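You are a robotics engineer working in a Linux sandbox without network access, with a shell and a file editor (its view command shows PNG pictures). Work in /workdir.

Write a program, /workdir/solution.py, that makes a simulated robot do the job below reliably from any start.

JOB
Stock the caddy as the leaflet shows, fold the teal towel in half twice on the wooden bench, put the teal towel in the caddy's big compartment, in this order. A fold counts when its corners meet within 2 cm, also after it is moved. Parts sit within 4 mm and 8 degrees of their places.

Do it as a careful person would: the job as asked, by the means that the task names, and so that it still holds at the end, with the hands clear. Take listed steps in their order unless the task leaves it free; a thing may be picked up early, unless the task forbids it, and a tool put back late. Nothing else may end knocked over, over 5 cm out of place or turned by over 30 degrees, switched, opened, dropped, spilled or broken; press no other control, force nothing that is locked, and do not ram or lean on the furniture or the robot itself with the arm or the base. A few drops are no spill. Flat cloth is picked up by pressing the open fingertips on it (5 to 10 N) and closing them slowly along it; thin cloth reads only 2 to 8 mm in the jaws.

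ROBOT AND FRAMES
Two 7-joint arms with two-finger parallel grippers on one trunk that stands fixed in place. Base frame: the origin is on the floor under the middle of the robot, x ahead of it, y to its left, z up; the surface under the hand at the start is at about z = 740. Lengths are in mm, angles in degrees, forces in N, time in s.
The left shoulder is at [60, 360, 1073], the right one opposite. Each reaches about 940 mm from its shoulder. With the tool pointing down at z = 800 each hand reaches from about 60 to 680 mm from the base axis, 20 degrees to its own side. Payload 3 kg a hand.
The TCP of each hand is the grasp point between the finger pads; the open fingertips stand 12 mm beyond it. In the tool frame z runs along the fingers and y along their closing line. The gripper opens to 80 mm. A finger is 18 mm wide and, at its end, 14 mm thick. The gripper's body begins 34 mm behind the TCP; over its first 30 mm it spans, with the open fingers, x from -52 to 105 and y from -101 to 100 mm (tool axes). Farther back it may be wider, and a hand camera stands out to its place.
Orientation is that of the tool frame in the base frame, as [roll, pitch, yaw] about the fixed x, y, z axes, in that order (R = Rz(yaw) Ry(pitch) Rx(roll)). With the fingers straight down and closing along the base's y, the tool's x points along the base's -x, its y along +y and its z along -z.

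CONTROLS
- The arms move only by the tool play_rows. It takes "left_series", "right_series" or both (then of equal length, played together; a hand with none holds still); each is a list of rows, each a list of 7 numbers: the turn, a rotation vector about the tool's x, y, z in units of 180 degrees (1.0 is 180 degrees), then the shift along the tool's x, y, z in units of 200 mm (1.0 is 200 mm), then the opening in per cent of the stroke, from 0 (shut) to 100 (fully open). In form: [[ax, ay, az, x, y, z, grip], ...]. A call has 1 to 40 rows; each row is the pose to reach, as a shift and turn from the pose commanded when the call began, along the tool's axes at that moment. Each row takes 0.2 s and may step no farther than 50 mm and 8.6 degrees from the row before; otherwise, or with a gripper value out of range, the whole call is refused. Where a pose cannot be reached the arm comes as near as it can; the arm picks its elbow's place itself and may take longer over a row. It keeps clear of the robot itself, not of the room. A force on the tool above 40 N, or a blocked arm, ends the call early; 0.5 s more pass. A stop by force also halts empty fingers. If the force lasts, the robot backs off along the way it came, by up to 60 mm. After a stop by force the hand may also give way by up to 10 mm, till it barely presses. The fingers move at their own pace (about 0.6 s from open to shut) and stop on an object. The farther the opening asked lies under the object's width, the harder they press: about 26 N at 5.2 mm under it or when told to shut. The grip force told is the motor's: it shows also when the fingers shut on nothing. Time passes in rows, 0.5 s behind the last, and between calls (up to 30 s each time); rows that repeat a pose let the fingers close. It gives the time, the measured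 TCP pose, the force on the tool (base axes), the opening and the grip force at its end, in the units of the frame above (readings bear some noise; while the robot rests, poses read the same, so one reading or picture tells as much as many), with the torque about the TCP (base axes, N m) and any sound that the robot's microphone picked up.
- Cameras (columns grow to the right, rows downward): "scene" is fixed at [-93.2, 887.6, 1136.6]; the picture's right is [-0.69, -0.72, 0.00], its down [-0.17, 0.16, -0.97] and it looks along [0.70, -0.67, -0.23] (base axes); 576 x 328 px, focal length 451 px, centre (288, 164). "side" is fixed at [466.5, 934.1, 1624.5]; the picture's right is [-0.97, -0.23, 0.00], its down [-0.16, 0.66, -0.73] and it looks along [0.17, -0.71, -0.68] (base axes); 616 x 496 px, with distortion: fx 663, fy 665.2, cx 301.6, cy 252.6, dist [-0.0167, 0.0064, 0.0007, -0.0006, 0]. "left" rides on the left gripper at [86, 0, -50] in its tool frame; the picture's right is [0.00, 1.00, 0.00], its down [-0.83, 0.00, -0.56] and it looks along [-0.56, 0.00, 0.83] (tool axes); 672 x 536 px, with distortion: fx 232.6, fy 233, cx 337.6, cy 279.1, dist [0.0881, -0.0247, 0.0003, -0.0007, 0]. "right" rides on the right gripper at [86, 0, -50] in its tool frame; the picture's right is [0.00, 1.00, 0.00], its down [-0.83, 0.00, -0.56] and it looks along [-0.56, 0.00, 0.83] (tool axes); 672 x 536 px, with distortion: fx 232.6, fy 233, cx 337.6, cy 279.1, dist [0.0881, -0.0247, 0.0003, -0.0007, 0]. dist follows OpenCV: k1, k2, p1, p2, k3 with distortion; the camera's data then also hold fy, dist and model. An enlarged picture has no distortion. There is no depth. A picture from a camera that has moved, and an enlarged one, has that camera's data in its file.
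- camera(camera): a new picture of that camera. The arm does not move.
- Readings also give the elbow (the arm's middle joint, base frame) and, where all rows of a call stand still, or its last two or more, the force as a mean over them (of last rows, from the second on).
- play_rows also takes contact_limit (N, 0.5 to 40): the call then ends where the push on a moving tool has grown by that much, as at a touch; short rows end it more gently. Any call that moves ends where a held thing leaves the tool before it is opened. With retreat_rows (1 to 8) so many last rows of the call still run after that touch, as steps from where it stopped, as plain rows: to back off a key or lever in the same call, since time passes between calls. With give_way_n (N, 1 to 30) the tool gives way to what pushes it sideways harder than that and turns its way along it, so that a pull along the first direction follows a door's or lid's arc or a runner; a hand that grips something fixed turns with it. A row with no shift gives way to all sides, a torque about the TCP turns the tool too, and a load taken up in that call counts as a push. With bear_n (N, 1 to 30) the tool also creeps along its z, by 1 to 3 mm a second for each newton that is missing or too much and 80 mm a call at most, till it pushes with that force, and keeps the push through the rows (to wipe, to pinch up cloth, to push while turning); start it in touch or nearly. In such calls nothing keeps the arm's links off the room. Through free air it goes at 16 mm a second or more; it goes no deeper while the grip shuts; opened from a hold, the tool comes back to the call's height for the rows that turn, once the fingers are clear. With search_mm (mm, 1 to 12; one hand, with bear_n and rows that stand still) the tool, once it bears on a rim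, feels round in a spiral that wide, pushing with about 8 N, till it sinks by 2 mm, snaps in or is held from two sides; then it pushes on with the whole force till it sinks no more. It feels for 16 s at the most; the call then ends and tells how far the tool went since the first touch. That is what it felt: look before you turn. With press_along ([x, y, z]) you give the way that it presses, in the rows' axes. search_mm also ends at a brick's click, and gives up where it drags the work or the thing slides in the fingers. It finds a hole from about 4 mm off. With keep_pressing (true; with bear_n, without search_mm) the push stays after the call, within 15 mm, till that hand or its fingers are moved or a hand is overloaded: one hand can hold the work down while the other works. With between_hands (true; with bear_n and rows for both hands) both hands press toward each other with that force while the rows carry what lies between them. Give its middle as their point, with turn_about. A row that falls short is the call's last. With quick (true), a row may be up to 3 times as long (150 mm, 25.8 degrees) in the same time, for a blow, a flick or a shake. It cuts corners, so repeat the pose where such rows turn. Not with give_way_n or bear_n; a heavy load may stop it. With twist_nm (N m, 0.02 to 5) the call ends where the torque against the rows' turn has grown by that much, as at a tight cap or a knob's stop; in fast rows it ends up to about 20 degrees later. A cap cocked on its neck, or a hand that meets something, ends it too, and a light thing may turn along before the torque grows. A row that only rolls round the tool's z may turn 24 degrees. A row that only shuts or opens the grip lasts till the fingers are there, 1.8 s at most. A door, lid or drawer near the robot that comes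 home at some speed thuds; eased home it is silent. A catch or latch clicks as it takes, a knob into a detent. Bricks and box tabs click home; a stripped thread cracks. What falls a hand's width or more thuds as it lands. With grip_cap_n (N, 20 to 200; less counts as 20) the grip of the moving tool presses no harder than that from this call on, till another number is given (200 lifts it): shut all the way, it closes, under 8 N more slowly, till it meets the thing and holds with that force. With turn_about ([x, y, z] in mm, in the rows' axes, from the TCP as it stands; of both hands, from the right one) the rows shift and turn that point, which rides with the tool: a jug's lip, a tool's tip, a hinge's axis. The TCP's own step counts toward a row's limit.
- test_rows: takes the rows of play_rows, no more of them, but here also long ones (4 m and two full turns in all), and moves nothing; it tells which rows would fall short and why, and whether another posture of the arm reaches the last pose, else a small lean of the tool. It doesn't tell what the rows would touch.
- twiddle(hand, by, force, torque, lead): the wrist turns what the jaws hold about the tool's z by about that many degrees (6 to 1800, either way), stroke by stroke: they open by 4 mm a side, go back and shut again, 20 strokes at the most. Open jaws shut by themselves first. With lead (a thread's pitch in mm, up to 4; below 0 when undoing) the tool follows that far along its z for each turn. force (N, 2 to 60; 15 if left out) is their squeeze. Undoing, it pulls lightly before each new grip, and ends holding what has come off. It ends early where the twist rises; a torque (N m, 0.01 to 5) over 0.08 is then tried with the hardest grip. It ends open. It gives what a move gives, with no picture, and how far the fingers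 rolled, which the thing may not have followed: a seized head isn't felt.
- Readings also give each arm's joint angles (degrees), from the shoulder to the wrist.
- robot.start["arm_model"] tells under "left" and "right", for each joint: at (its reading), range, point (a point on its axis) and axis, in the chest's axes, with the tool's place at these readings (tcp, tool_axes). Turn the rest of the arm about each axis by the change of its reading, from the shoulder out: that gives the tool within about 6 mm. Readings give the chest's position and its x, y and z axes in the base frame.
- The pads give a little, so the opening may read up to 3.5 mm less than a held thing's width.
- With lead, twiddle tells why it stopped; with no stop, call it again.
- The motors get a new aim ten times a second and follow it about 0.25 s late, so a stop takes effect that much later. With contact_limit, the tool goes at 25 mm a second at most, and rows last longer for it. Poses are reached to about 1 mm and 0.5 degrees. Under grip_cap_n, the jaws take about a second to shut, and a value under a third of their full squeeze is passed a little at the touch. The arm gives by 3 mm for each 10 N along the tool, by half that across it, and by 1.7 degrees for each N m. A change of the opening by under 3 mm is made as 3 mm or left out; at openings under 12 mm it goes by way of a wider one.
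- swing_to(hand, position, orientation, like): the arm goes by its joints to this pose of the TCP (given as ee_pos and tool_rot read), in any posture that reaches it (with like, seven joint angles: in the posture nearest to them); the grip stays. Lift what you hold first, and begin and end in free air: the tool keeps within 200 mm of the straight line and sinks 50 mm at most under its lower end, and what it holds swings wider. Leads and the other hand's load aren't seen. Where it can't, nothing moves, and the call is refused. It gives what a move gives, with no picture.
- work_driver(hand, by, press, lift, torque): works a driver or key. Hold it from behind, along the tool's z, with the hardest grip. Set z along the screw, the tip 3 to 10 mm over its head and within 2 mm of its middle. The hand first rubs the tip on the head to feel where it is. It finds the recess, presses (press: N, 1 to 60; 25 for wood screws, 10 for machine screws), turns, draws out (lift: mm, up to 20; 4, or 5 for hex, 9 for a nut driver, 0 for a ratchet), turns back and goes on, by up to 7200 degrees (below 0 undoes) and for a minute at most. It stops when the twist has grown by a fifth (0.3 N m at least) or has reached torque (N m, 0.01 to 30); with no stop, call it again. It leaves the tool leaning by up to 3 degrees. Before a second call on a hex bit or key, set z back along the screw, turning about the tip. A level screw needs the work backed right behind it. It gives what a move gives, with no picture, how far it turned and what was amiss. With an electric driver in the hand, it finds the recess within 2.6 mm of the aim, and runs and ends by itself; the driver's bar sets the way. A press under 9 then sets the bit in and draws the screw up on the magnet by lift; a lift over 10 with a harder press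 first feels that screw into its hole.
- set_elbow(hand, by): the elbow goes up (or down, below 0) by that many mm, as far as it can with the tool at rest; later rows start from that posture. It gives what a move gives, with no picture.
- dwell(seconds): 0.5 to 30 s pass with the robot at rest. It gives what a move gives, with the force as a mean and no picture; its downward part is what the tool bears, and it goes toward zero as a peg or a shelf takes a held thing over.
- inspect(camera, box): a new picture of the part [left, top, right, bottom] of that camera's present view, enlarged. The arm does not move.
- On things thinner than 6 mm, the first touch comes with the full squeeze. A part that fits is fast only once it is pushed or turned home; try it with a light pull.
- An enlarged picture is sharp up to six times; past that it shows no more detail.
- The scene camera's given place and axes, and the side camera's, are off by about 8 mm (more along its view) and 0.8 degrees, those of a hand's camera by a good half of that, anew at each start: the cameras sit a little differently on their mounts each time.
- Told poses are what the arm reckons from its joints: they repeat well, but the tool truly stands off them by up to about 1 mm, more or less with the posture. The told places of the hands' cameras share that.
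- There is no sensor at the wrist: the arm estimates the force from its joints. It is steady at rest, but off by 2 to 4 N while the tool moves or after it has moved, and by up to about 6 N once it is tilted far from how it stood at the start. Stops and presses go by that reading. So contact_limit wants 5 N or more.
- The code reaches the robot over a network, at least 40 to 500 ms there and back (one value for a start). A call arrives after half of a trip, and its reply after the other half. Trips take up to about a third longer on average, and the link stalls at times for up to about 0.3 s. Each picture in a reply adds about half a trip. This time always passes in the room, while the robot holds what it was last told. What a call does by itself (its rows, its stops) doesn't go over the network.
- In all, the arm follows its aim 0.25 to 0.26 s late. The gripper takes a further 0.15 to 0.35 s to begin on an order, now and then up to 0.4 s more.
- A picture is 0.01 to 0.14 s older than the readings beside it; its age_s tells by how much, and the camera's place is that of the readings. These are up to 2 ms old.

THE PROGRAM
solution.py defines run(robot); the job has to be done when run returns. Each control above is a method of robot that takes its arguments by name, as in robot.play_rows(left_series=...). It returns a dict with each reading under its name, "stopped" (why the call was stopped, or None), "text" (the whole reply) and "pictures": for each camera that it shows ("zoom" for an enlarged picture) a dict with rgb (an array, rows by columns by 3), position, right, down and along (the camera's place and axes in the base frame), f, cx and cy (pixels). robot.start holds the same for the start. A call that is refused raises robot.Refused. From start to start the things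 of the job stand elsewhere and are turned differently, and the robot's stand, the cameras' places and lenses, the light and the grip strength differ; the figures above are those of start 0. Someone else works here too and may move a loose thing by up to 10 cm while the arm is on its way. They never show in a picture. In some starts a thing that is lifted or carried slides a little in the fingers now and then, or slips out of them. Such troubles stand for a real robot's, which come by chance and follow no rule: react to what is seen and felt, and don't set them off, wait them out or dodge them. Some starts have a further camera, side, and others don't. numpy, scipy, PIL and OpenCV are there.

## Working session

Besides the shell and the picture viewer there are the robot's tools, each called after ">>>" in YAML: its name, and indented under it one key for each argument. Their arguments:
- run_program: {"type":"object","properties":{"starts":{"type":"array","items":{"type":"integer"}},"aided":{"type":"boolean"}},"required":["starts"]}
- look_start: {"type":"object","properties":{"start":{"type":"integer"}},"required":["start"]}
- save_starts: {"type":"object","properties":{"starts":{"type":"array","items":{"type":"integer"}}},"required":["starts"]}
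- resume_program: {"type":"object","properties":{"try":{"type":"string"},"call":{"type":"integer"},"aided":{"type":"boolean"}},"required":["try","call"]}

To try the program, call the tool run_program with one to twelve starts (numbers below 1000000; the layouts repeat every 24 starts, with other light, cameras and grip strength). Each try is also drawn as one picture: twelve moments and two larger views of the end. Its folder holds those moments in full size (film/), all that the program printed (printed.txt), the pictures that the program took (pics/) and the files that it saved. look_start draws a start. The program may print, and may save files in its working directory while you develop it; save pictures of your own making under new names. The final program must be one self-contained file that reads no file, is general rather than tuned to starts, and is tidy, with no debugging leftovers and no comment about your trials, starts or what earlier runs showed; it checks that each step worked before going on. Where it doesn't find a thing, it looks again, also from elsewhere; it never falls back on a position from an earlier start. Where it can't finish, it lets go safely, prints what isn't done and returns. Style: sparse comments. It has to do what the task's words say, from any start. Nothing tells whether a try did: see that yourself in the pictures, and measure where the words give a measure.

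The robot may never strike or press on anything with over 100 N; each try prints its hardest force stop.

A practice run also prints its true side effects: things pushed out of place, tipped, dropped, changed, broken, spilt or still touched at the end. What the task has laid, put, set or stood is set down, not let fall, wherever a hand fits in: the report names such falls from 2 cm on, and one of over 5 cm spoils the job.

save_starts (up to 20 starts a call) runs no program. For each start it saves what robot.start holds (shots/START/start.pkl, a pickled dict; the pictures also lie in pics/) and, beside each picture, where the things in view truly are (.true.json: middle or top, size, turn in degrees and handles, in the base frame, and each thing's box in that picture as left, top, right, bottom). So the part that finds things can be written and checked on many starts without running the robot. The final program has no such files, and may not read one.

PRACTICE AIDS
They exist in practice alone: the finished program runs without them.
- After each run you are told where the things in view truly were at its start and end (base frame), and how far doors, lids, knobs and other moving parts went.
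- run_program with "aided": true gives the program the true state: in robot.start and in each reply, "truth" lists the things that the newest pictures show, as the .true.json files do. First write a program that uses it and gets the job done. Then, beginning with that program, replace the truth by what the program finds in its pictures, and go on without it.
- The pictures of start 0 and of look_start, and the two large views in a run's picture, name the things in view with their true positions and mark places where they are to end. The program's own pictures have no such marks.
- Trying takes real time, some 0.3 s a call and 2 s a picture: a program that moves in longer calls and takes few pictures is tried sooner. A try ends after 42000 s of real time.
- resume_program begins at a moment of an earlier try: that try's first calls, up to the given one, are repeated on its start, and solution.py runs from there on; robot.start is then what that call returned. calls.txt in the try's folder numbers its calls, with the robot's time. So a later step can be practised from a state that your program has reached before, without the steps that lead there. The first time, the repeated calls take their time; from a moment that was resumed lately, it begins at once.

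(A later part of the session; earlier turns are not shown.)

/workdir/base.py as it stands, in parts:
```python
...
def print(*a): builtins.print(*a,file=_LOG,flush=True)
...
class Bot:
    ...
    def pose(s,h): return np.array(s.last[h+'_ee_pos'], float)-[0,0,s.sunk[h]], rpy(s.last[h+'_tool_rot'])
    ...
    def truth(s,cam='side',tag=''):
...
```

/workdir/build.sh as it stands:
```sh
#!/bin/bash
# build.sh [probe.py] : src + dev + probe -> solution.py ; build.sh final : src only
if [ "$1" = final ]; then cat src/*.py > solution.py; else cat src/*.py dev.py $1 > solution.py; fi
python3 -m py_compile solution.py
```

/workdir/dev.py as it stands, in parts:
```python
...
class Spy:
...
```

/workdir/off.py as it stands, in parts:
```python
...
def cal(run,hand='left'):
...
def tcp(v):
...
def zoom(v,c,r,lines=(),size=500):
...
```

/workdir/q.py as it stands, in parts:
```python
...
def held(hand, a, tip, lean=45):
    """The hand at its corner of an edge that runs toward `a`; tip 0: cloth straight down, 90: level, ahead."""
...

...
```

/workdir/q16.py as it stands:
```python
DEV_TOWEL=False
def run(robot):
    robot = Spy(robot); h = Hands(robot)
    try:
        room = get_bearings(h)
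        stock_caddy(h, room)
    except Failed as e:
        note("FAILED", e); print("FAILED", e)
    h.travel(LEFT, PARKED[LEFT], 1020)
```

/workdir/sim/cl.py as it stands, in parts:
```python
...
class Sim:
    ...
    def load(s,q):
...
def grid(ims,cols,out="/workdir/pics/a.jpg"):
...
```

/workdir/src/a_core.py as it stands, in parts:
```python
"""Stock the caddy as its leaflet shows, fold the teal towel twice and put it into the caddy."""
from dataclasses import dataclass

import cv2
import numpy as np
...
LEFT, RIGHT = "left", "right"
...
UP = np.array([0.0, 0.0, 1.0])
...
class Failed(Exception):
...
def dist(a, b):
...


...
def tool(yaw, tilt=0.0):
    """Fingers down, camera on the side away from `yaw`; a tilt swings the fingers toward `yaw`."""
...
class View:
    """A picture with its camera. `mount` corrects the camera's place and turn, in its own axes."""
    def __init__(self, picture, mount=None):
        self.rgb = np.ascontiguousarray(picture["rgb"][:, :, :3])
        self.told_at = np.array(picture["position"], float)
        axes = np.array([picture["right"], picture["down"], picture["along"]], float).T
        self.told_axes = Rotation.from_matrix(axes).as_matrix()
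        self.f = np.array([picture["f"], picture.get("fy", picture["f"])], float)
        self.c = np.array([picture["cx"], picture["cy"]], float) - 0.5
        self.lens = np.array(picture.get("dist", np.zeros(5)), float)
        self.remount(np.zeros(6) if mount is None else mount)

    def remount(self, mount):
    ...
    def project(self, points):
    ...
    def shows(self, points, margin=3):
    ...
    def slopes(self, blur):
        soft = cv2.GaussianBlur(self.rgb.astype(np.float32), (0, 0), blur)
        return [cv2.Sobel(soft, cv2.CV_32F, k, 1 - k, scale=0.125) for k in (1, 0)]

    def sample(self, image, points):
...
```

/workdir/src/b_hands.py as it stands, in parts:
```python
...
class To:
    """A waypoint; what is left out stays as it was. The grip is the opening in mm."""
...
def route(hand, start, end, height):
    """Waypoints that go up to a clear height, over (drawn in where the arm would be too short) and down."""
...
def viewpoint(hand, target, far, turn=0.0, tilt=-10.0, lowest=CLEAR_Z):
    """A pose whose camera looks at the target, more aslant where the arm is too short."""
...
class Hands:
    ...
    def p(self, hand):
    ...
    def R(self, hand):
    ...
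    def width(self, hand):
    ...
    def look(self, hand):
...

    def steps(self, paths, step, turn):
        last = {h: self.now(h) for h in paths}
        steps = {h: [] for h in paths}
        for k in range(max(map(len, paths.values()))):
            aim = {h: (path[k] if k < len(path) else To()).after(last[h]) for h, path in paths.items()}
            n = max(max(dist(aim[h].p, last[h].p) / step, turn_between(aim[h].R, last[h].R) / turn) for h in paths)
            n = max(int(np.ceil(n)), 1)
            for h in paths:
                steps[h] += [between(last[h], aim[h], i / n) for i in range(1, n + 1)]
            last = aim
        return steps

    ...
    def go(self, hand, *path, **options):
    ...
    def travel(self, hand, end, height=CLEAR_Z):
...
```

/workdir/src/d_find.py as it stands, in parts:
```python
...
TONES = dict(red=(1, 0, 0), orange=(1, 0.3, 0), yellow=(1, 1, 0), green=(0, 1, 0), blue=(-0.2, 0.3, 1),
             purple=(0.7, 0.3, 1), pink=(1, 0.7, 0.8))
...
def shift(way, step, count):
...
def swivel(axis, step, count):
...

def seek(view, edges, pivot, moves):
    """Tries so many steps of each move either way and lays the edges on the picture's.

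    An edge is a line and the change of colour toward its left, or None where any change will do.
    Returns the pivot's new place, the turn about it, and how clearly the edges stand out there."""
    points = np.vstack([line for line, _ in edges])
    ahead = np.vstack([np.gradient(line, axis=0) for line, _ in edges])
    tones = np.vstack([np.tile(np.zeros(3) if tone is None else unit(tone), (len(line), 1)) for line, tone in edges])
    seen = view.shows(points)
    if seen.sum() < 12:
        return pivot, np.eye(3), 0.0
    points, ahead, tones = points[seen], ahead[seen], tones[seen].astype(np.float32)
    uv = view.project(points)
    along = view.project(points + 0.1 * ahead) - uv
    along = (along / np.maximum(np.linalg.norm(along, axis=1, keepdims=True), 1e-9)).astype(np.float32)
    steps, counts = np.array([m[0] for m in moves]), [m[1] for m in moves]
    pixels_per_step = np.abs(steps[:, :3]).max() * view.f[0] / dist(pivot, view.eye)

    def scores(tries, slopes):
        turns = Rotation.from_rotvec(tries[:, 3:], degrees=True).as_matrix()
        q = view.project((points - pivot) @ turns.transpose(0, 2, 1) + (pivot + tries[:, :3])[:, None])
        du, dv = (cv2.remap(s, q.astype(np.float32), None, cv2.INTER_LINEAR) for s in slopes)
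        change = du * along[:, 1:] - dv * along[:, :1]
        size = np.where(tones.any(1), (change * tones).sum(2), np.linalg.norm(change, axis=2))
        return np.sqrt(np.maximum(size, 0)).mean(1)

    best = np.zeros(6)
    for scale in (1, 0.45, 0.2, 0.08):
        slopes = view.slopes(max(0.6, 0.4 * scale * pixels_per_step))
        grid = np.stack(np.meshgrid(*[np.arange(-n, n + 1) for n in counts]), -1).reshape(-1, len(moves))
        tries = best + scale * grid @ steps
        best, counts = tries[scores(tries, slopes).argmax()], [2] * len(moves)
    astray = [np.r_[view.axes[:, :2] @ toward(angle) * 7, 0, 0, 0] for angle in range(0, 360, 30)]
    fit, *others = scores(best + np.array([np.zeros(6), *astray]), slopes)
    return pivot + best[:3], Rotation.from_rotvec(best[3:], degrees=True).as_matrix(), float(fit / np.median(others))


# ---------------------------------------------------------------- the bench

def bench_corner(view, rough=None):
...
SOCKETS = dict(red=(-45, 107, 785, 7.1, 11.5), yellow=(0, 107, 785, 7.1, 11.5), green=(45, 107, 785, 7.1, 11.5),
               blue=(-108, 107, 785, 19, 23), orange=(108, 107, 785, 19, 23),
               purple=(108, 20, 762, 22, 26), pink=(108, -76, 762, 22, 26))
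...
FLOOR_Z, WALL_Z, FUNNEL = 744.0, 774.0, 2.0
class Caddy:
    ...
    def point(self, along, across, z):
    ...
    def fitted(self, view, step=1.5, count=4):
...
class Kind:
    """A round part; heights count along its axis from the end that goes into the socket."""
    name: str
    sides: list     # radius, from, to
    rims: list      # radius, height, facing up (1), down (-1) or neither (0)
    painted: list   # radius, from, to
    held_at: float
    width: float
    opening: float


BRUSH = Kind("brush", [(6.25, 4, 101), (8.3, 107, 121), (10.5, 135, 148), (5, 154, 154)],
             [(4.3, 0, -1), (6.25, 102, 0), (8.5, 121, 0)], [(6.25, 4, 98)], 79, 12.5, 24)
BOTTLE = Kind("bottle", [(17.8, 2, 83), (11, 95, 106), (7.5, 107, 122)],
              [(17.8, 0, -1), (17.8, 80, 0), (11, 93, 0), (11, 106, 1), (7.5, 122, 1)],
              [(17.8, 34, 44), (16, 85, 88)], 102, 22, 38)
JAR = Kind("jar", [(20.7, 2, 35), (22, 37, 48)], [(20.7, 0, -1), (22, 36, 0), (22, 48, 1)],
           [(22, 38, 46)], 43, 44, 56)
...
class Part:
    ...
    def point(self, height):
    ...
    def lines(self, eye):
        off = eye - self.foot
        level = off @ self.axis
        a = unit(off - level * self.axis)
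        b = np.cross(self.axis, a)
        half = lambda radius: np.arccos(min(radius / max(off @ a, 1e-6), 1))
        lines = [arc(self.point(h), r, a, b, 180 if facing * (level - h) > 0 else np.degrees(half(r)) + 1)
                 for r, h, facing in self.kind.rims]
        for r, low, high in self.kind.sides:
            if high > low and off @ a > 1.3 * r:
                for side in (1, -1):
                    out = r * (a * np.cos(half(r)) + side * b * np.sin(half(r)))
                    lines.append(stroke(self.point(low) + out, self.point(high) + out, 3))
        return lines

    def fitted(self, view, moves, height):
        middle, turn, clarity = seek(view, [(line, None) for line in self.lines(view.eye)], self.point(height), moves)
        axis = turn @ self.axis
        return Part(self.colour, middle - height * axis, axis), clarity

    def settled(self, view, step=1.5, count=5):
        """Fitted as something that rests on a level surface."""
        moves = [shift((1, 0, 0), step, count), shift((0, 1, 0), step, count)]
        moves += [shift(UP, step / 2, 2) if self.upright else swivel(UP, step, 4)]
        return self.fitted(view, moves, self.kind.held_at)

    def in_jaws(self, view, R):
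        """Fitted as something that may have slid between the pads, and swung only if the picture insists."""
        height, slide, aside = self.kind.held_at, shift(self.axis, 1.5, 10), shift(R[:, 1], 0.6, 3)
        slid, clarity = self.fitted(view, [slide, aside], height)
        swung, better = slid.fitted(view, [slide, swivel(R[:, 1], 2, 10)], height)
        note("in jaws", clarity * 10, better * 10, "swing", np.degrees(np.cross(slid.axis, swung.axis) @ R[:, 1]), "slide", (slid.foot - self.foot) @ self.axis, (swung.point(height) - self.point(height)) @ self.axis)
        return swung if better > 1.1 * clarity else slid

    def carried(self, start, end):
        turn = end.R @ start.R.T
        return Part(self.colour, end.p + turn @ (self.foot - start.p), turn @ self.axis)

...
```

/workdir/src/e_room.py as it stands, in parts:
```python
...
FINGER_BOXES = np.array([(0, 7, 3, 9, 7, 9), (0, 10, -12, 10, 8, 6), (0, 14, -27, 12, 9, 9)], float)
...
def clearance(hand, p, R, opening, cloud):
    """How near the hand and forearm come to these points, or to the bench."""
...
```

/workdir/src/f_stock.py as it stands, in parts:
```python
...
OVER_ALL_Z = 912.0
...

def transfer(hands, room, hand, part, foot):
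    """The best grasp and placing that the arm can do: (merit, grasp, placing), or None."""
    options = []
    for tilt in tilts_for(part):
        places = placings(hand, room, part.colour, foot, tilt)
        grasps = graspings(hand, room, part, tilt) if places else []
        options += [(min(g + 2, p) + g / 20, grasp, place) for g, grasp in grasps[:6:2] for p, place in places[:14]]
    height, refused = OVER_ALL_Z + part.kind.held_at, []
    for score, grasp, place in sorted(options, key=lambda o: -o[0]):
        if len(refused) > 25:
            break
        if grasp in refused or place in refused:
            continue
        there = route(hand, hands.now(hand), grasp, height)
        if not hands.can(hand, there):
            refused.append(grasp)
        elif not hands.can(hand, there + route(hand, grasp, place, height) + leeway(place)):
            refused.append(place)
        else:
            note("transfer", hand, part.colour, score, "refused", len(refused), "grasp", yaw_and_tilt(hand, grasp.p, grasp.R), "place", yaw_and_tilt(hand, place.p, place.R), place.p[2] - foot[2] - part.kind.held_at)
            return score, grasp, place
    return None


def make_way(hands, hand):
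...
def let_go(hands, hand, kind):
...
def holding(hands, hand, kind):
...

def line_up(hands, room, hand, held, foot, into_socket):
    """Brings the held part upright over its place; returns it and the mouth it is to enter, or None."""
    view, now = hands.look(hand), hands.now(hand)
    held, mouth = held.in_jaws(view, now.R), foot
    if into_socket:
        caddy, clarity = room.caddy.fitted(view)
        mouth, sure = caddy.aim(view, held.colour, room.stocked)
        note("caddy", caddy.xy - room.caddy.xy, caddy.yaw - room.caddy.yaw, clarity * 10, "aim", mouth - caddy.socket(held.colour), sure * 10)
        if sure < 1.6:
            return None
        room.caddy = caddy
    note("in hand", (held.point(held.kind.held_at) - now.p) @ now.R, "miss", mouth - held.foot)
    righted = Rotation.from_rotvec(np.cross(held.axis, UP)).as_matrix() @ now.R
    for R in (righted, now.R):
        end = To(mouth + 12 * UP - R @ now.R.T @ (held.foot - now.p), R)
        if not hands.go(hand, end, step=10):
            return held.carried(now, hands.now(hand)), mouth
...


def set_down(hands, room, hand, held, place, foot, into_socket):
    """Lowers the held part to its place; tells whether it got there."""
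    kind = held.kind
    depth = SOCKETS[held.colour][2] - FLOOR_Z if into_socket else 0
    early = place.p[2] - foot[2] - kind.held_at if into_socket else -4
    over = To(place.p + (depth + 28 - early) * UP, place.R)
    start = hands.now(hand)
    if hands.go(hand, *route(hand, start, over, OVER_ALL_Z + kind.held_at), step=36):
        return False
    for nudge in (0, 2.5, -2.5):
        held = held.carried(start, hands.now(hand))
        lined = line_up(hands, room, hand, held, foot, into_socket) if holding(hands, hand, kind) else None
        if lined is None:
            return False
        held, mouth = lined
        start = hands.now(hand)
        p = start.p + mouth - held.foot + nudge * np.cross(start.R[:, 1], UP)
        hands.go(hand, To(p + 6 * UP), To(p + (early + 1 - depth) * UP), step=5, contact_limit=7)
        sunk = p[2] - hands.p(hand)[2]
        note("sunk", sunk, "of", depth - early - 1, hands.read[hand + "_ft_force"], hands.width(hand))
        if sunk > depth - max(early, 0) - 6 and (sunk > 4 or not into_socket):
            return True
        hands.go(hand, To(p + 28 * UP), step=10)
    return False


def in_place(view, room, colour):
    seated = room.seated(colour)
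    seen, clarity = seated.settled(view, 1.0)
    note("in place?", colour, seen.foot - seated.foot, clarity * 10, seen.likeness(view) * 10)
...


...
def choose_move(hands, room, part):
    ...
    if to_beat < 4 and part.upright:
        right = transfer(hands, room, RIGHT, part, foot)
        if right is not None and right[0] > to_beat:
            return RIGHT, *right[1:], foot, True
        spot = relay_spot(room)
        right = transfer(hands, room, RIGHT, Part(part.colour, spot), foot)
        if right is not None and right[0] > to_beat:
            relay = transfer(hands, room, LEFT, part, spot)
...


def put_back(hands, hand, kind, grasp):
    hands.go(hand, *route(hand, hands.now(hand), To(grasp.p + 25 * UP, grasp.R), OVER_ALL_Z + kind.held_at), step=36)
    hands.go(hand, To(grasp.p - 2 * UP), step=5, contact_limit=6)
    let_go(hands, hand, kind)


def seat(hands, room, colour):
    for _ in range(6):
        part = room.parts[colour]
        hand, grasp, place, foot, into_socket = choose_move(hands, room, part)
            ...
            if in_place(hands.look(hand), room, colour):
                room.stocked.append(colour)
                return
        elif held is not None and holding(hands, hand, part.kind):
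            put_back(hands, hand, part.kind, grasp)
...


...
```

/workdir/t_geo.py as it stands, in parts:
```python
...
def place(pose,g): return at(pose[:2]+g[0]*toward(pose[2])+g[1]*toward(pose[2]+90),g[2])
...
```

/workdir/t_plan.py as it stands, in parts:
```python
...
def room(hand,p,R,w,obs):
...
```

View /workdir/pics/a.jpg

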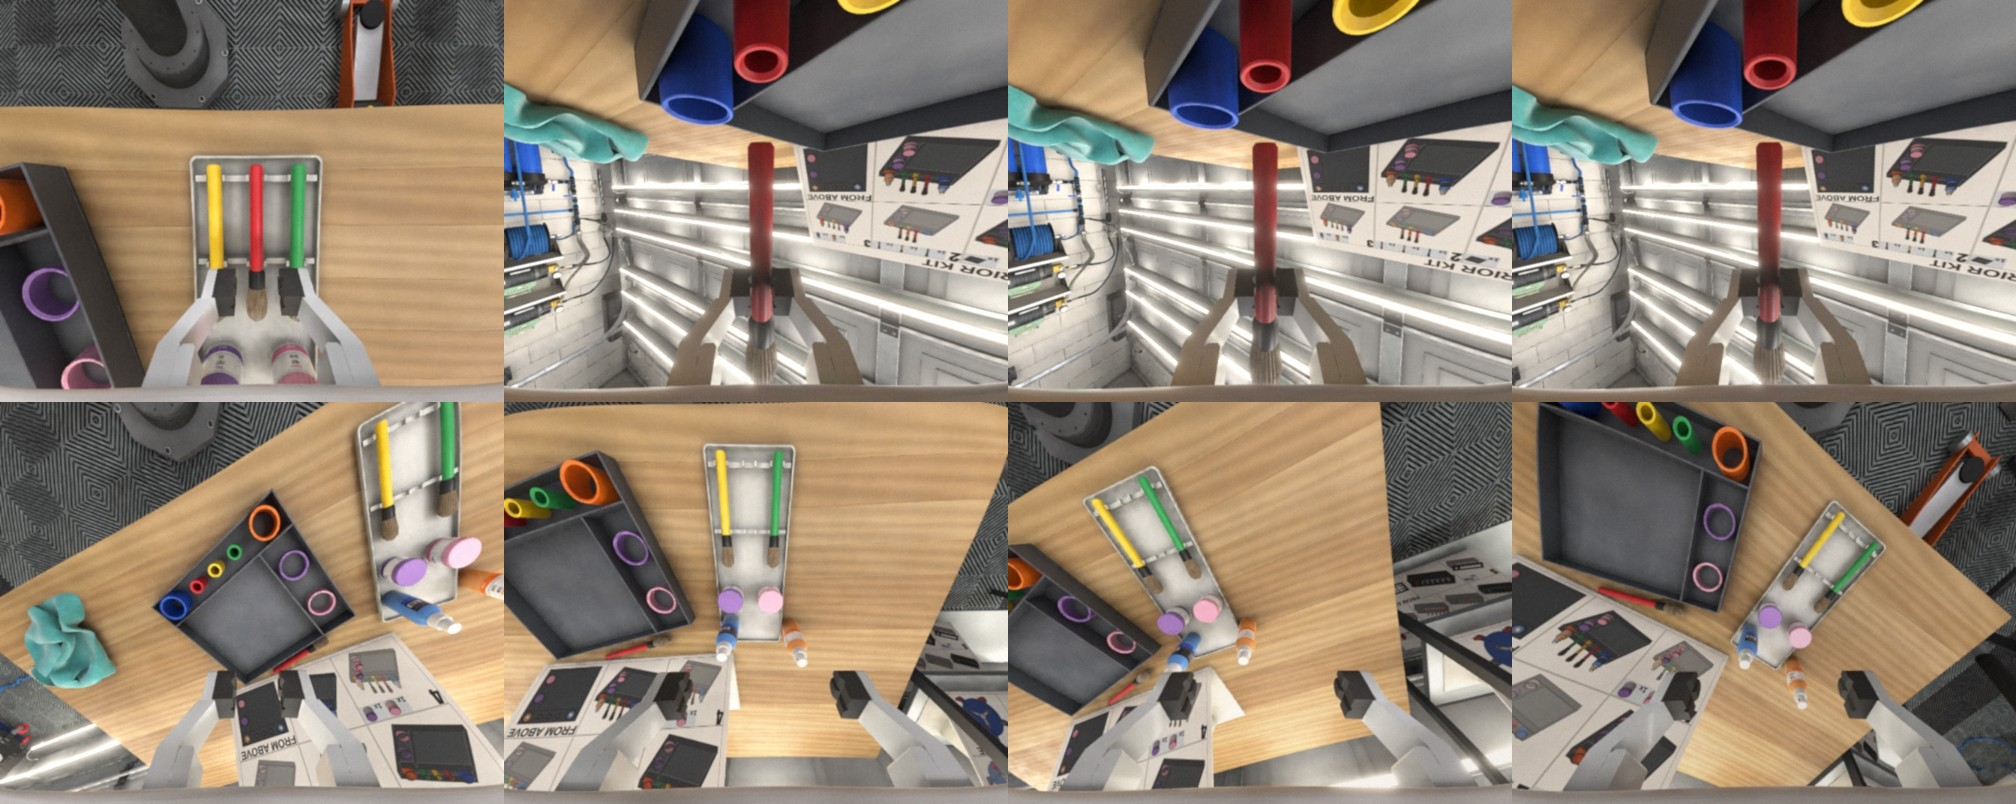

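```bash
cd /workdir && cat > t_h3.py <<'E'
exec(open('off.py').read())
ims=[]
for run,pic in (('041_start3','043'),('042_start3','043'),('042_start3','053')):
    v=load(f'runs/{run}/pics/{pic}_left.png'); ims.append(zoom(v,np.array([345,410]),80))
ims.append(cv2.resize(cv2.imread('runs/042_start3/film/06_81s.png'),(660,500)))
cv2.imwrite('pics/a.jpg',np.hstack(ims))
E
python3 t_h3.py; grep -n "" runs/042_start3/calls.txt | sed -n 30,48p | tr '\n' ';'
```

```text
30:30 60.0 s play_rows;31:31 61.8 s play_rows;32:32 68.7 s play_rows;33:33 68.9 s camera;34:34 70.3 s play_rows;35:35 72.9 s play_rows;36:36 74.6 s play_rows;37:37 75.0 s camera;38:38 76.6 s play_rows;39:39 79.0 s play_rows;40:40 80.7 s play_rows;41:41 80.9 s camera;42:42 82.5 s play_rows;43:43 84.3 s play_rows;44:44 85.7 s play_rows;45:45 87.6 s play_rows;46:46 95.9 s play_rows;47:47 102.9 s play_rows;48:48 104.7 s play_rows;
```

View /workdir/pics/a.jpg

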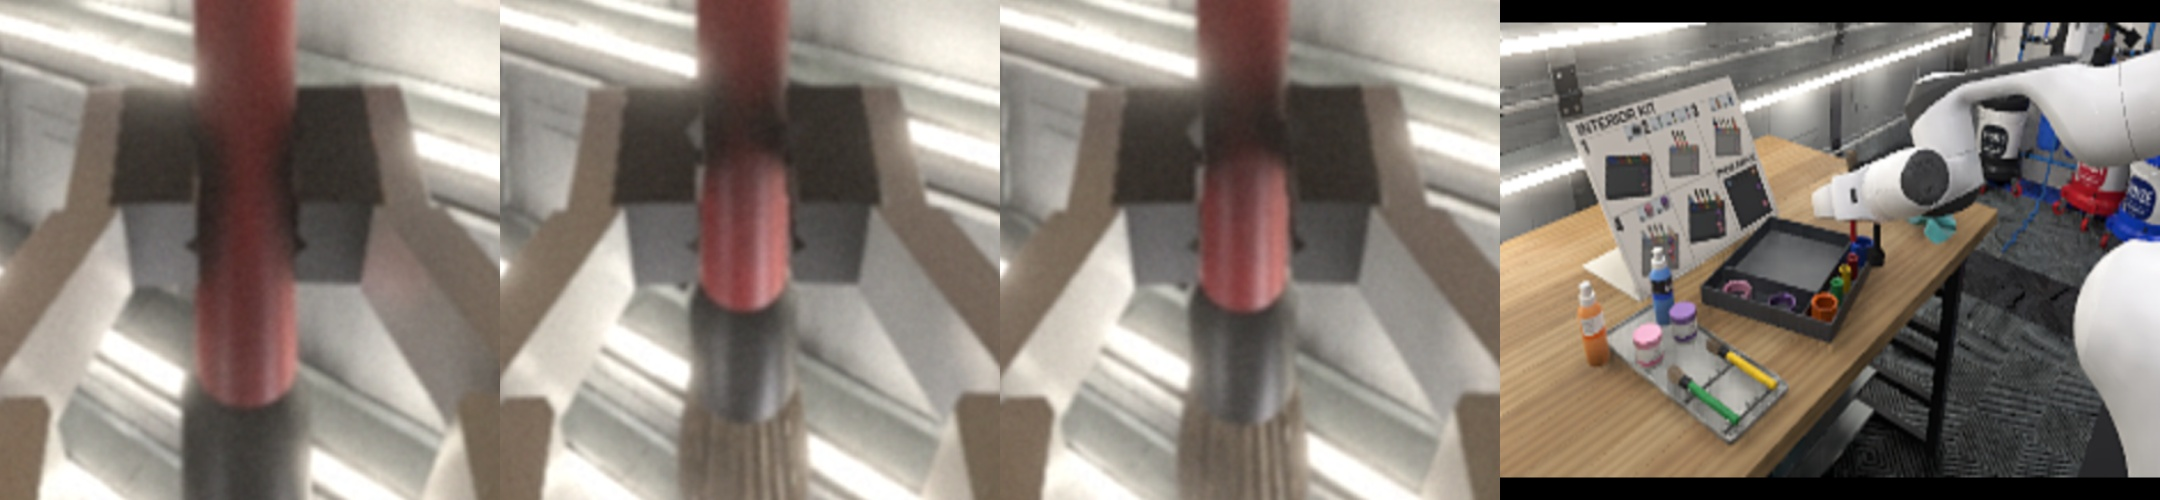

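```bash
cd /workdir && cat > q17.py <<'E'
DEV_TOWEL=False
def run(robot):
    robot = Spy(robot); h = Hands(robot)
    v=h.look(LEFT); t=robot.truth["red brush"]; print(t, h.p(LEFT), h.read["left_tool_rot"], (np.array(t["centre"])-h.p(LEFT))@h.R(LEFT), h.width(LEFT))
    robot.inspect(camera="left", box=[270,330,420,480]); robot.inspect(camera="left", box=[290,150,400,260])
    h.travel(RIGHT, viewpoint(RIGHT, h.p(LEFT), 260, 10, 30, 900)); h.look(RIGHT)
E
./build.sh q17.py
```

```text
(no output)
```

>>> resume_program:
  try: "runs/042_start3"
  call: 33
  aided: true

```text
start 3: the program crashed; ended at 73 s after 4 calls; force stops 0; side effects: caddy red is still touched; picture: runs/043_start3/film.png
truly, at the start (base frame, mm): grey caddy middle [744.0, 43.0, 762.0], turned 105.0 degrees; green brush middle [652.0, 375.0, 758.0], turned -90.0 degrees; red brush middle [652.0, 335.0, 758.0], turned -90.0 degrees; yellow brush middle [652.0, 295.0, 758.0], turned -90.0 degrees; orange bottle middle [860.0, 420.0, 801.0], turned -21.0 degrees; blue bottle middle [846.0, 293.0, 805.0], turned 167.0 degrees; purple jar middle [784.0, 299.0, 768.0], turned -90.0 degrees; pink jar middle [784.0, 371.0, 768.0], turned -90.0 degrees; teal towel middle [671.0, -364.0, 758.0], its own corners [[691.0, -338.0, 741.0], [737.0, -435.0, 741.0], [688.0, -403.0, 791.0], [577.0, -264.0, 741.0]], 29% lying open; wooden bench top [930.0, 100.0, 740.0], turned -90.0 degrees; caddy's big compartment top [780.0, 16.0, 744.0], turned 105.0 degrees; white drying tray middle [730.0, 334.0, 749.0], turned -90.0 degrees
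truly, at the end (base frame, mm): grey caddy middle [744.0, 43.0, 762.0], turned 105.0 degrees; green brush middle [652.0, 374.0, 758.0], turned -90.0 degrees; red brush middle [665.0, -37.0, 891.0], turned -109.0 degrees; yellow brush middle [652.0, 294.0, 758.0], turned -90.0 degrees; orange bottle middle [860.0, 420.0, 801.0], turned -21.0 degrees; blue bottle middle [846.0, 293.0, 805.0], turned 167.0 degrees; purple jar middle [784.0, 299.0, 768.0], turned -90.0 degrees; pink jar middle [784.0, 371.0, 768.0], turned -90.0 degrees; teal towel middle [671.0, -364.0, 758.0], its own corners [[691.0, -338.0, 741.0], [737.0, -435.0, 741.0], [688.0, -403.0, 791.0], [577.0, -264.0, 741.0]], 29% lying open; wooden bench top [930.0, 100.0, 740.0], turned -90.0 degrees; caddy's big compartment top [780.0, 16.0, 744.0], turned 105.0 degrees; caddy leaflet middle [1032.0, 83.0, 873.0], turned -88.0 degrees; white drying tray middle [730.0, 334.0, 749.0], turned -90.0 degrees
{'name': 'red brush', 'centre': [665.0, -37.0, 891.0], 'size': [21.0, 21.0, 154.0], 'yaw': -109.0, 'tilt': 10, 'foot_top_z': [813.0, 969.0]} [651.4 -29.2 891.2] [180.0, 62.0, 146.7] [-7.17033908  0.94741291 13.91145737] 11.2
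Traceback (most recent call last):
  File "solution.py", line 1149, in run
    h.travel(RIGHT, viewpoint(RIGHT, h.p(LEFT), 260, 10, 30, 900)); h.look(RIGHT)
    ~~~~~~~~^^^^^^^^^^^^^^^^^^^^^^^^^^^^^^^^^^^^^^^^^^^^^^^^^^^^^^
  File "solution.py", line 308, in travel
    raise Failed(f"the {hand} hand could not go on ({stop})")
<run_path>.Failed: the right hand could not go on (out of reach)
```

```bash
cd /workdir
ls runs/043_start3/pics; python3 - <<'E'
import cv2,glob,json
fs=sorted(glob.glob('/workdir/runs/043_start3/pics/*zoom*.png')); print(fs)
ims=[cv2.imread(f) for f in fs]; print([i.shape for i in ims]); print(open(fs[0][:-4]+'.json').read())
import numpy as np
cv2.imwrite('/workdir/pics/a.jpg',np.hstack([cv2.resize(i,(600,600)) for i in ims]))
E
```

```text
044_left.json
044_left.png
045_left.json
045_left.png
046_zoom.json
046_zoom.png
047_zoom.json
047_zoom.png
['/workdir/runs/043_start3/pics/046_zoom.png', '/workdir/runs/043_start3/pics/047_zoom.png']
[(538, 672, 3), (538, 672, 3)]
{"position": [579.5, 17.3, 839.5], "right": [0.5491, 0.8358, -0.0009], "down": [-0.0889, 0.0596, 0.9943], "along": [0.8311, -0.5458, 0.1071], "f": 886.5, "cx": 308.3, "cy": -191.1, "age_s": 0.057}
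```

View /workdir/pics/a.jpg

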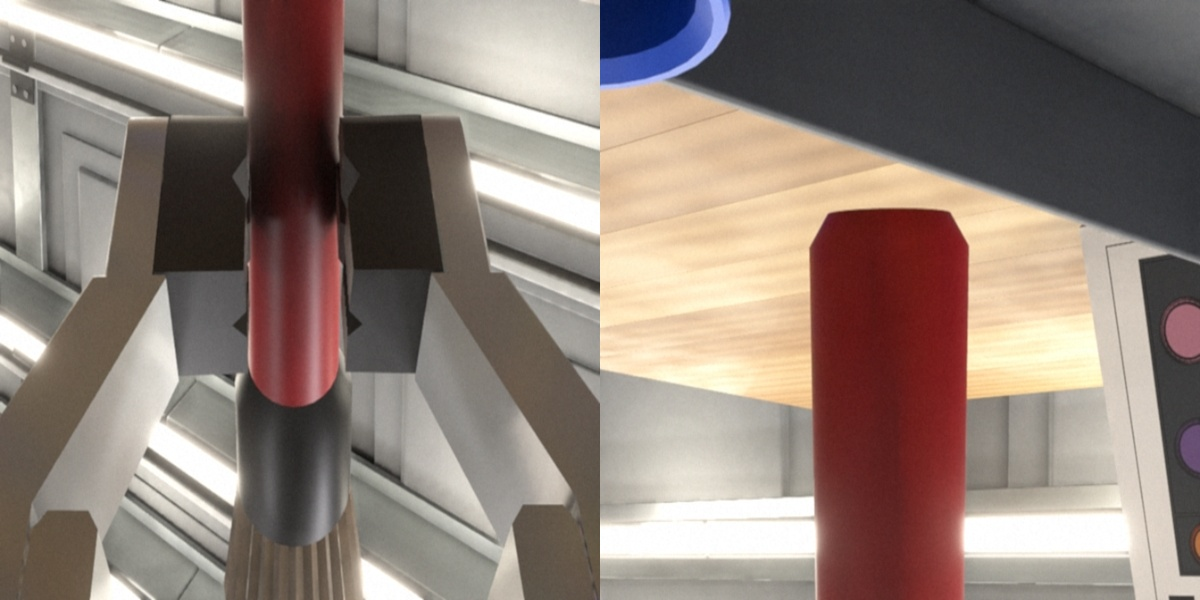

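```bash
cd /workdir && python3 - <<'E'
s=open('src/a_core.py').read()
s=s.replace('''        self.remount(np.zeros(6) if mount is None else mount)
''','''        self.clear = np.ones(self.rgb.shape[:2], np.uint8)
        self.remount(np.zeros(6) if mount is None else mount)
''')
s=s.replace('''        return [cv2.Sobel(soft, cv2.CV_32F, k, 1 - k, scale=0.125) for k in (1, 0)]
''','''        return [cv2.Sobel(soft, cv2.CV_32F, k, 1 - k, scale=0.125) * self.clear[..., None] for k in (1, 0)]

    def cover(self, points):
        """Leaves the edges within these points' outline out of account."""
        cv2.fillConvexPoly(self.clear, cv2.convexHull(np.clip(self.project(points), -5000, 5000).astype(np.int32)), 0)
''')
open('src/a_core.py','w').write(s)

s=open('src/b_hands.py').read()
s=s.replace('''    def steps(self, paths''','''    def close_up(self, hand, view, points):
        """An enlarged picture of what a view shows of these points."""
        uv, size = view.project(points), np.array(view.rgb.shape[1::-1])
        middle = np.clip((uv.min(0) + uv.max(0)) / 2, 60, size - 60)
        half = np.minimum(np.maximum(np.ptp(uv, axis=0) / 2 + 12, 45), np.minimum(middle, size - middle))
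        box = [int(v) for v in (*middle - half, *middle + half)]
        return View(self.robot.inspect(camera=hand, box=box)["pictures"]["zoom"], self.mount[hand])

    def steps(self, paths''')
open('src/b_hands.py','w').write(s)

s=open('src/d_find.py').read()
s=s.replace('''def seek(view, edges, pivot, moves):''','''def seek(view, edges, pivot, moves, evenly=False):''')
s=s.replace('''    seen = view.shows(points)
    if seen.sum() < 12:
        return pivot, np.eye(3), 0.0
    points, ahead, tones = points[seen], ahead[seen], tones[seen].astype(np.float32)
''','''    weights = np.concatenate([np.full(len(line), len(line) ** -0.7 if evenly else 1.0) for line, _ in edges])
    seen = view.shows(points)
    if seen.sum() < 12:
        return pivot, np.eye(3), 0.0
    points, ahead, tones, weights = points[seen], ahead[seen], tones[seen].astype(np.float32), weights[seen]
''')
s=s.replace("return np.sqrt(np.maximum(size, 0)).mean(1)","return np.sqrt(np.maximum(size, 0)) @ weights")
s=s.replace("float(fit / np.median(others))","float(fit / max(np.median(others), 1e-6))")
s=s.replace('''# ---------------------------------------------------------------- the bench
''','''def nearest_edges(view, lines, reach):
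    """The lines' points that have an edge within `reach` mm: points, normals and edges in the picture, strengths."""
    points, ahead = np.vstack(lines), np.vstack([np.gradient(line, axis=0) for line in lines])
    seen = view.shows(points, 8)
    if seen.sum() < 3:
        return None
    points, ahead = points[seen], ahead[seen]
    uv = view.project(points)
    normal = (view.project(points + 0.1 * ahead) - uv)[:, ::-1] * (1, -1)
    normal /= np.maximum(np.linalg.norm(normal, axis=1, keepdims=True), 1e-9)
    scale = view.f[0] / ((points - view.eye) @ view.axes[:, 2])
    shares = np.linspace(-1, 1, 81)
    q = uv[:, None] + (reach * scale[:, None] * normal)[:, None] * shares[:, None]
    du, dv = (cv2.remap(s, q.astype(np.float32), None, cv2.INTER_CUBIC) for s in view.slopes(1.0))
    strength = np.linalg.norm(du * normal[:, None, :1] + dv * normal[:, None, 1:], axis=2)
    best = (strength * (1 - 0.4 * shares ** 2)).argmax(1)
    peak = strength[np.arange(len(best)), best]
    good = (peak > 2.5) & (np.abs(shares[best]) < 1)
    return points[good], (normal / scale[:, None])[good], q[np.arange(len(best)), best][good], np.minimum(peak[good] / 12, 1)


# ---------------------------------------------------------------- the bench
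''')
s=s.replace('''    def fitted(self, view, moves, height):
        middle, turn, clarity = seek(view, [(line, None) for line in self.lines(view.eye)], self.point(height), moves)
        axis = turn @ self.axis
        return Part(self.colour, middle - height * axis, axis), clarity
''','''    def fitted(self, view, moves, evenly=False):
        pivot = self.point(self.kind.held_at)
        middle, turn, clarity = seek(view, [(line, None) for line in self.lines(view.eye)], pivot, moves, evenly)
        return self.carried(To(pivot, np.eye(3)), To(middle, turn)), clarity

    def tightened(self, views, moves):
        """Fitted finely in several pictures; a move's step is how far it may well be off."""
        part, x, steps = self, np.zeros(len(moves)), np.array([step for step, _ in moves])
        start = To(self.point(self.kind.held_at), np.eye(3))
        moved = lambda x: To(start.p + x @ steps[:, :3], Rotation.from_rotvec(x @ steps[:, 3:], degrees=True).as_matrix())
        for reach in (1.6, 0.9, 0.5):
            marks = [(view, nearest_edges(view, part.lines(view.eye), reach)) for view in views]
            last = moved(x)

            def misses(x):
                end, out = moved(x), [0.05 * x]
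                for view, (points, normal, edge, trust) in [m for m in marks if m[1]]:
                    uv = view.project(end.p + (points - last.p) @ last.R @ end.R.T)
                    out.append(((uv - edge) * normal).sum(1) * trust)
                return np.concatenate(out)

            x = least_squares(misses, x, loss="cauchy", f_scale=reach / 6).x
            part = self.carried(start, moved(x))
        return part
''')
s=s.replace("return self.fitted(view, moves, self.kind.held_at)","return self.fitted(view, moves)")
i=s.index('    def in_jaws('); j=s.index('    def carried(')
s=s[:i]+s[j:]
open('src/d_find.py','w').write(s)

s=open('src/f_stock.py').read()
s=s.replace('''def line_up(''','''def cover_fingers(view, pose, width):
    corners = np.array([(x, y, z) for x in (-1, 1) for y in (-1, 1) for z in (-1, 1)])
    for box in FINGER_BOXES:
        for side in (1, -1):
            view.cover(pose.p + ((box[:3] + (0, width / 2, 0) + corners * (box[3:] + 1)) * (1, side, 1)) @ pose.R.T)
    return view


def in_jaws(hands, hand, view, held):
    """The held part as it sits now: it may have slid or swung between the pads."""
    now, width = hands.now(hand), hands.width(hand)
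    closing = now.R[:, 1]
    across = np.cross(closing, held.axis)
    moves = [shift(held.axis, 1.5, 9), shift(across, 1.5, 8), swivel(closing, 2, 9)]
    rough, clarity = held.fitted(cover_fingers(view, now, width), moves, True)
    points = np.vstack(rough.lines(view.eye))
    points = points[view.shows(points, 10)]
    low = (points - rough.foot) @ rough.axis < 0.6 * held.kind.held_at
    views = [cover_fingers(hands.close_up(hand, view, part), now, width) for part in (points[low], points[~low]) if len(part) > 5]
    moves = [shift(held.axis, 3, 1), shift(across, 3, 1), swivel(closing, 3, 1), shift(closing, 1, 1), swivel(across, 0.4, 1)]
    fine = rough.tightened(views, moves)
    for tag, p in (("rough", rough), ("fine", fine)):
        d = p.point(p.kind.held_at) - held.point(p.kind.held_at)
        note(tag, "slide", d @ held.axis, "across", d @ across, "aside", d @ closing, "swing", np.degrees(np.cross(held.axis, p.axis) @ closing), "roll", np.degrees(np.cross(held.axis, p.axis) @ across), "clar", clarity * 10)
    return fine


def line_up(''')
s=s.replace("held, mouth = held.in_jaws(view, now.R), foot","held, mouth = in_jaws(hands, hand, view, held), foot")
open('src/f_stock.py','w').write(s)
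E
cat > t_h4.py <<'E'
exec(open('off.py').read())
def note(*w): print(*[round(x,1) if isinstance(x,float) else x for x in w])
m,c=cal('042_start3'); v=load('runs/042_start3/pics/043_left.png',m); now=tcp(v)
Z=[load(f'runs/043_start3/pics/{n}_zoom.png',m) for n in ('047','046')]
class H:
    def now(s,h): return now
    def width(s,h): return 11.2
    def close_up(s,*a): return Z.pop(0)
G=tool(0,-28); p=Part('red',now.p+now.R@G.T@np.array([-79,0,-4.6]),now.R@G.T@np.array([1,0,0.]))
zz=list(Z); f=in_jaws(H(),LEFT,v,p); print((f.point(77)-now.p)@now.R)
ims=[]
for z in zz:
    im=zoom(z,np.array([336,269]),269,f.lines(z.eye),700); ims.append(im)
grid(ims,2)
E
python3 t_h4.py
```

```text
marks 28
rough slide 3.7 across -1.0 aside -0.0 swing 6.6 roll -0.0 clar 19.0
fine slide 2.9 across -0.5 aside -0.9 swing 2.0 roll -0.2 clar 19.0
[-2.67 -0.87  3.09]
```

View /workdir/pics/a.jpg

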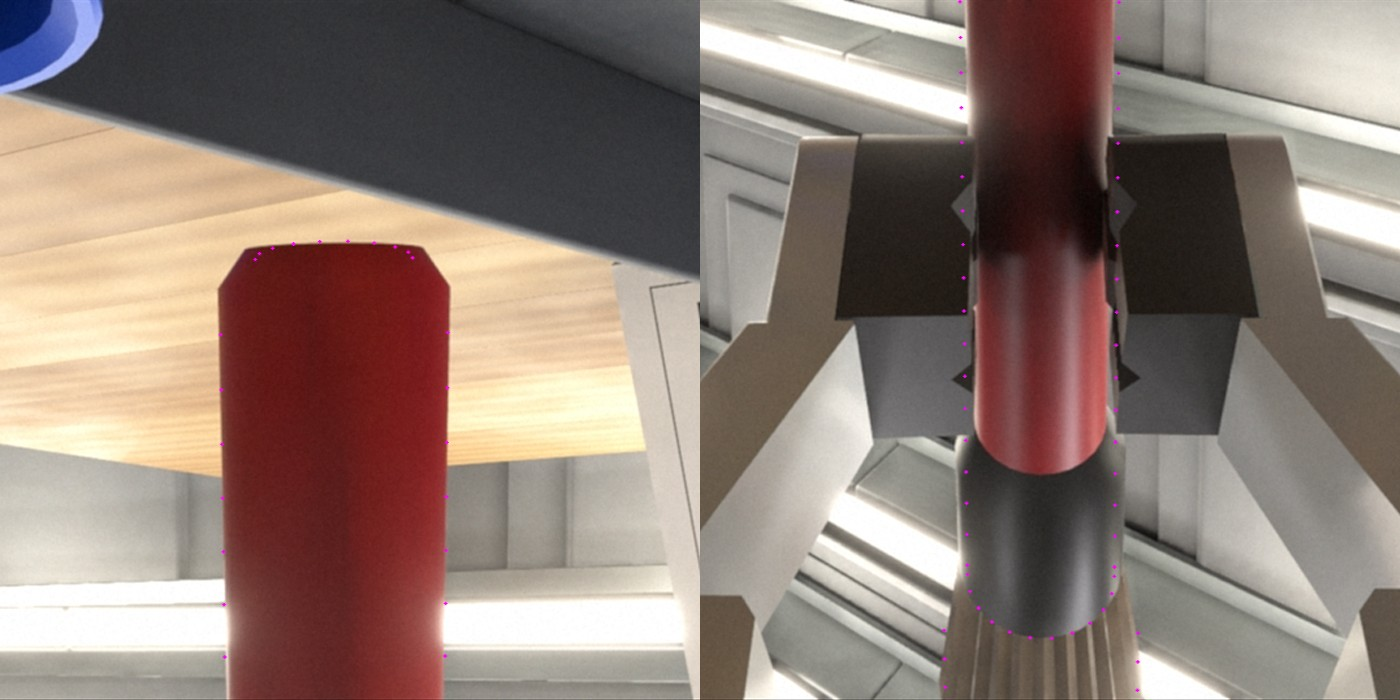

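```bash
cd /workdir && python3 - <<'E'
s=open('src/d_find.py').read()
s=s.replace("rims: list      # radius, height, facing up (1), down (-1) or neither (0)","rims: list      # radius, height, facing up (1) or down (-1), brighter above (1) or below (-1)")
s=s.replace("[(4.3, 0, -1), (6.25, 102, 0), (8.5, 121, 0)]","[(4.7, 0, -1, 0), (6.25, 102, 0, -1), (8.5, 121, 0, 1)]")
s=s.replace("[(17.8, 0, -1), (17.8, 80, 0), (11, 93, 0), (11, 106, 1), (7.5, 122, 1)]","[(17.8, 0, -1, 0), (17.8, 80, 0, 0), (11, 93, 0, 0), (11, 106, 1, 0), (7.5, 122, 1, 0)]")
s=s.replace("[(20.7, 0, -1), (22, 36, 0), (22, 48, 1)]","[(20.7, 0, -1, 0), (22, 36, 0, 0), (22, 48, 1, 0)]")
s=s.replace("for r, h, facing in self.kind.rims]","for r, h, facing, _ in self.kind.rims]")
s=s.replace('''        middle, turn, clarity = seek(view, [(line, None) for line in self.lines(view.eye)], pivot, moves, evenly)
''','''        tones = [sign * (np.array(TONES[self.colour]) + 0.3) if sign else None for *_, sign in self.kind.rims]
        middle, turn, clarity = seek(view, list(zip_longest(self.lines(view.eye), tones)), pivot, moves, evenly)
''')
open('src/d_find.py','w').write(s)
s=open('src/a_core.py').read()
s=s.replace("from dataclasses import dataclass\n","from dataclasses import dataclass\nfrom itertools import zip_longest\n")
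open('src/a_core.py','w').write(s)
s=open('src/f_stock.py').read()
s=s.replace("shift(across, 1.5, 8), swivel(closing, 2, 9)]","shift(across, 1.5, 10), swivel(closing, 1.8, 11)]")
open('src/f_stock.py','w').write(s)
E
python3 t_h4.py
```

```text
rough slide 0.4 across 12.6 aside 0.0 swing 7.8 roll -0.0 clar 22.8
fine slide 1.1 across 11.4 aside -0.5 swing 12.6 roll -0.5 clar 22.8
[-6.53 -0.53 14.18]
```

View /workdir/pics/a.jpg

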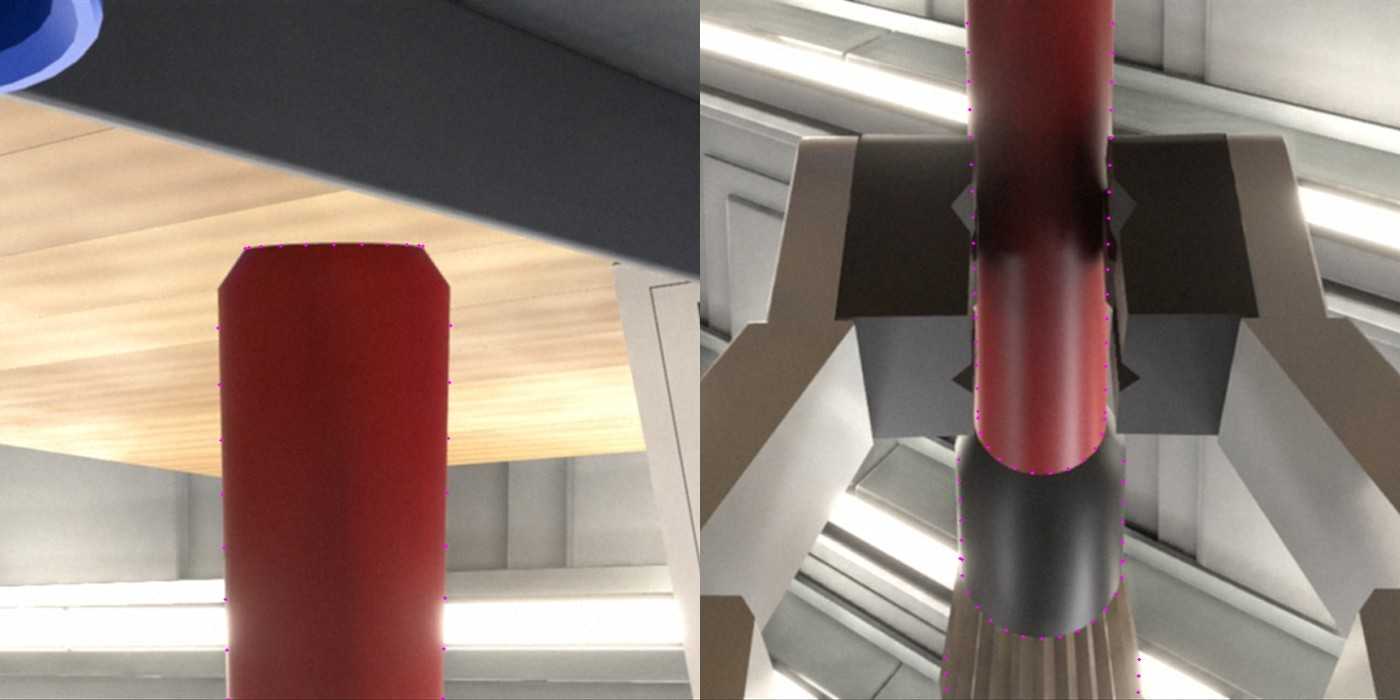

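```bash
cd /workdir && python3 - <<'E'
s=open('src/f_stock.py').read()
s=s.replace('''    height, refused = OVER_ALL_Z + part.kind.held_at, []
''','''    options = [option for option in options if option[0] > to_beat]
    if options:
        make_way(hands, hand)
    height, refused = OVER_ALL_Z + part.kind.held_at, []
''')
s=s.replace("def transfer(hands, room, hand, part, foot):","def transfer(hands, room, hand, part, foot, to_beat=-9):")
s=s.replace('''        right = transfer(hands, room, RIGHT, part, foot)
        if right is not None and right[0] > to_beat:''','''        right = transfer(hands, room, RIGHT, part, foot, to_beat)
        if right is not None:''')
s=s.replace('''        right = transfer(hands, room, RIGHT, Part(part.colour, spot), foot)
        if right is not None and right[0] > to_beat:''','''        if transfer(hands, room, RIGHT, Part(part.colour, spot), foot, to_beat) is not None:''')
s=s.replace('''    return fine
''','''    dump(held=held, fine=fine, rough=rough, views=views, view=view, now=now, width=width)
    if dist(fine.point(held.kind.held_at), held.point(held.kind.held_at)) < 5 and fine.axis @ held.axis > 0.997:
        return Part(held.colour, held.foot + closing * ((fine.foot - held.foot) @ closing), held.axis)
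    return fine
''')
i=s.index('def set_down('); j=s.index('def in_place(')
s=s[:i]+'''def set_down(hands, room, hand, held, place, foot, into_socket):
    """Lowers the held part to its place; tells whether it got there."""
    kind = held.kind
    depth = SOCKETS[held.colour][2] - FLOOR_Z if into_socket else 0
    early = place.p[2] - foot[2] - kind.held_at
    start = hands.now(hand)
    if hands.go(hand, *route(hand, start, To(place.p + (depth + 28 - early) * UP, place.R), OVER_ALL_Z + kind.held_at), step=36):
        return False
    for nudge in (0, 2.5, -2.5):
        held = held.carried(start, hands.now(hand))
        lined = line_up(hands, room, hand, held, foot, into_socket) if holding(hands, hand, kind) else None
        if lined is None:
            return False
        held, mouth = lined
        start, cloud = hands.now(hand), room.cloud(held.colour)
        p = start.p + mouth - held.foot + nudge * np.cross(start.R[:, 1], UP)
        deep = depth - early - 1 if into_socket else 4
        while deep > 12 and clearance(hand, p - deep * UP, start.R, kind.opening, cloud) < 0:
            deep -= 3
        hands.go(hand, To(p + 6 * UP), To(p - deep * UP), step=5, contact_limit=7)
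        sunk = p[2] - hands.p(hand)[2]
        note("sunk", sunk, "of", deep, hands.read[hand + "_ft_force"], hands.width(hand))
        if not into_socket or sunk > min(deep - 1, 9):
            return True
        hands.go(hand, To(p + 28 * UP), step=10)
    return False


'''+s[j:]
i=s.index('def put_back('); j=s.index('def seat(')
s=s[:i]+'''def put_back(hands, hand, kind, grasp):
    if not hands.go(hand, *route(hand, hands.now(hand), To(grasp.p + 25 * UP, grasp.R), OVER_ALL_Z + kind.held_at), step=30):
        hands.go(hand, To(grasp.p - 2 * UP), step=5, contact_limit=6)
        let_go(hands, hand, kind)
    elif holding(hands, hand, kind):
        raise Failed(f"the {kind.name} can't be put back")


'''+s[j:]
s=s.replace('''                room.stocked.append(colour)
                return
''','''                room.stocked.append(colour)
                return note("STOCKED", colour)
''')
open('src/f_stock.py','w').write(s)
s=open('dev.py').read()
s+='''
def dump(**kw):
    import pickle
    s = Spy.me; t = s.truth.get(kw["held"].colour + " " + kw["held"].kind.name); note("  TRUE in hand", (np.array(t["centre"]) - kw["now"].p) @ kw["now"].R, "tilt", t["tilt"], "prior", (kw["held"].point({"brush": 77, "bottle": 61, "jar": 24}[kw["held"].kind.name]) - kw["now"].p) @ kw["now"].R)
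    out = {k: ([vars(x) for x in v] if isinstance(v, list) else {a: b for a, b in vars(v).items() if a != "kind"} if hasattr(v, "__dict__") else v) for k, v in kw.items()}
    pickle.dump((out, t), open("jaws%03d.pkl" % s.n, "wb"))
'''
open('dev.py','w').write(s)
E
./build.sh q16.py
```

```text
(no output)
```

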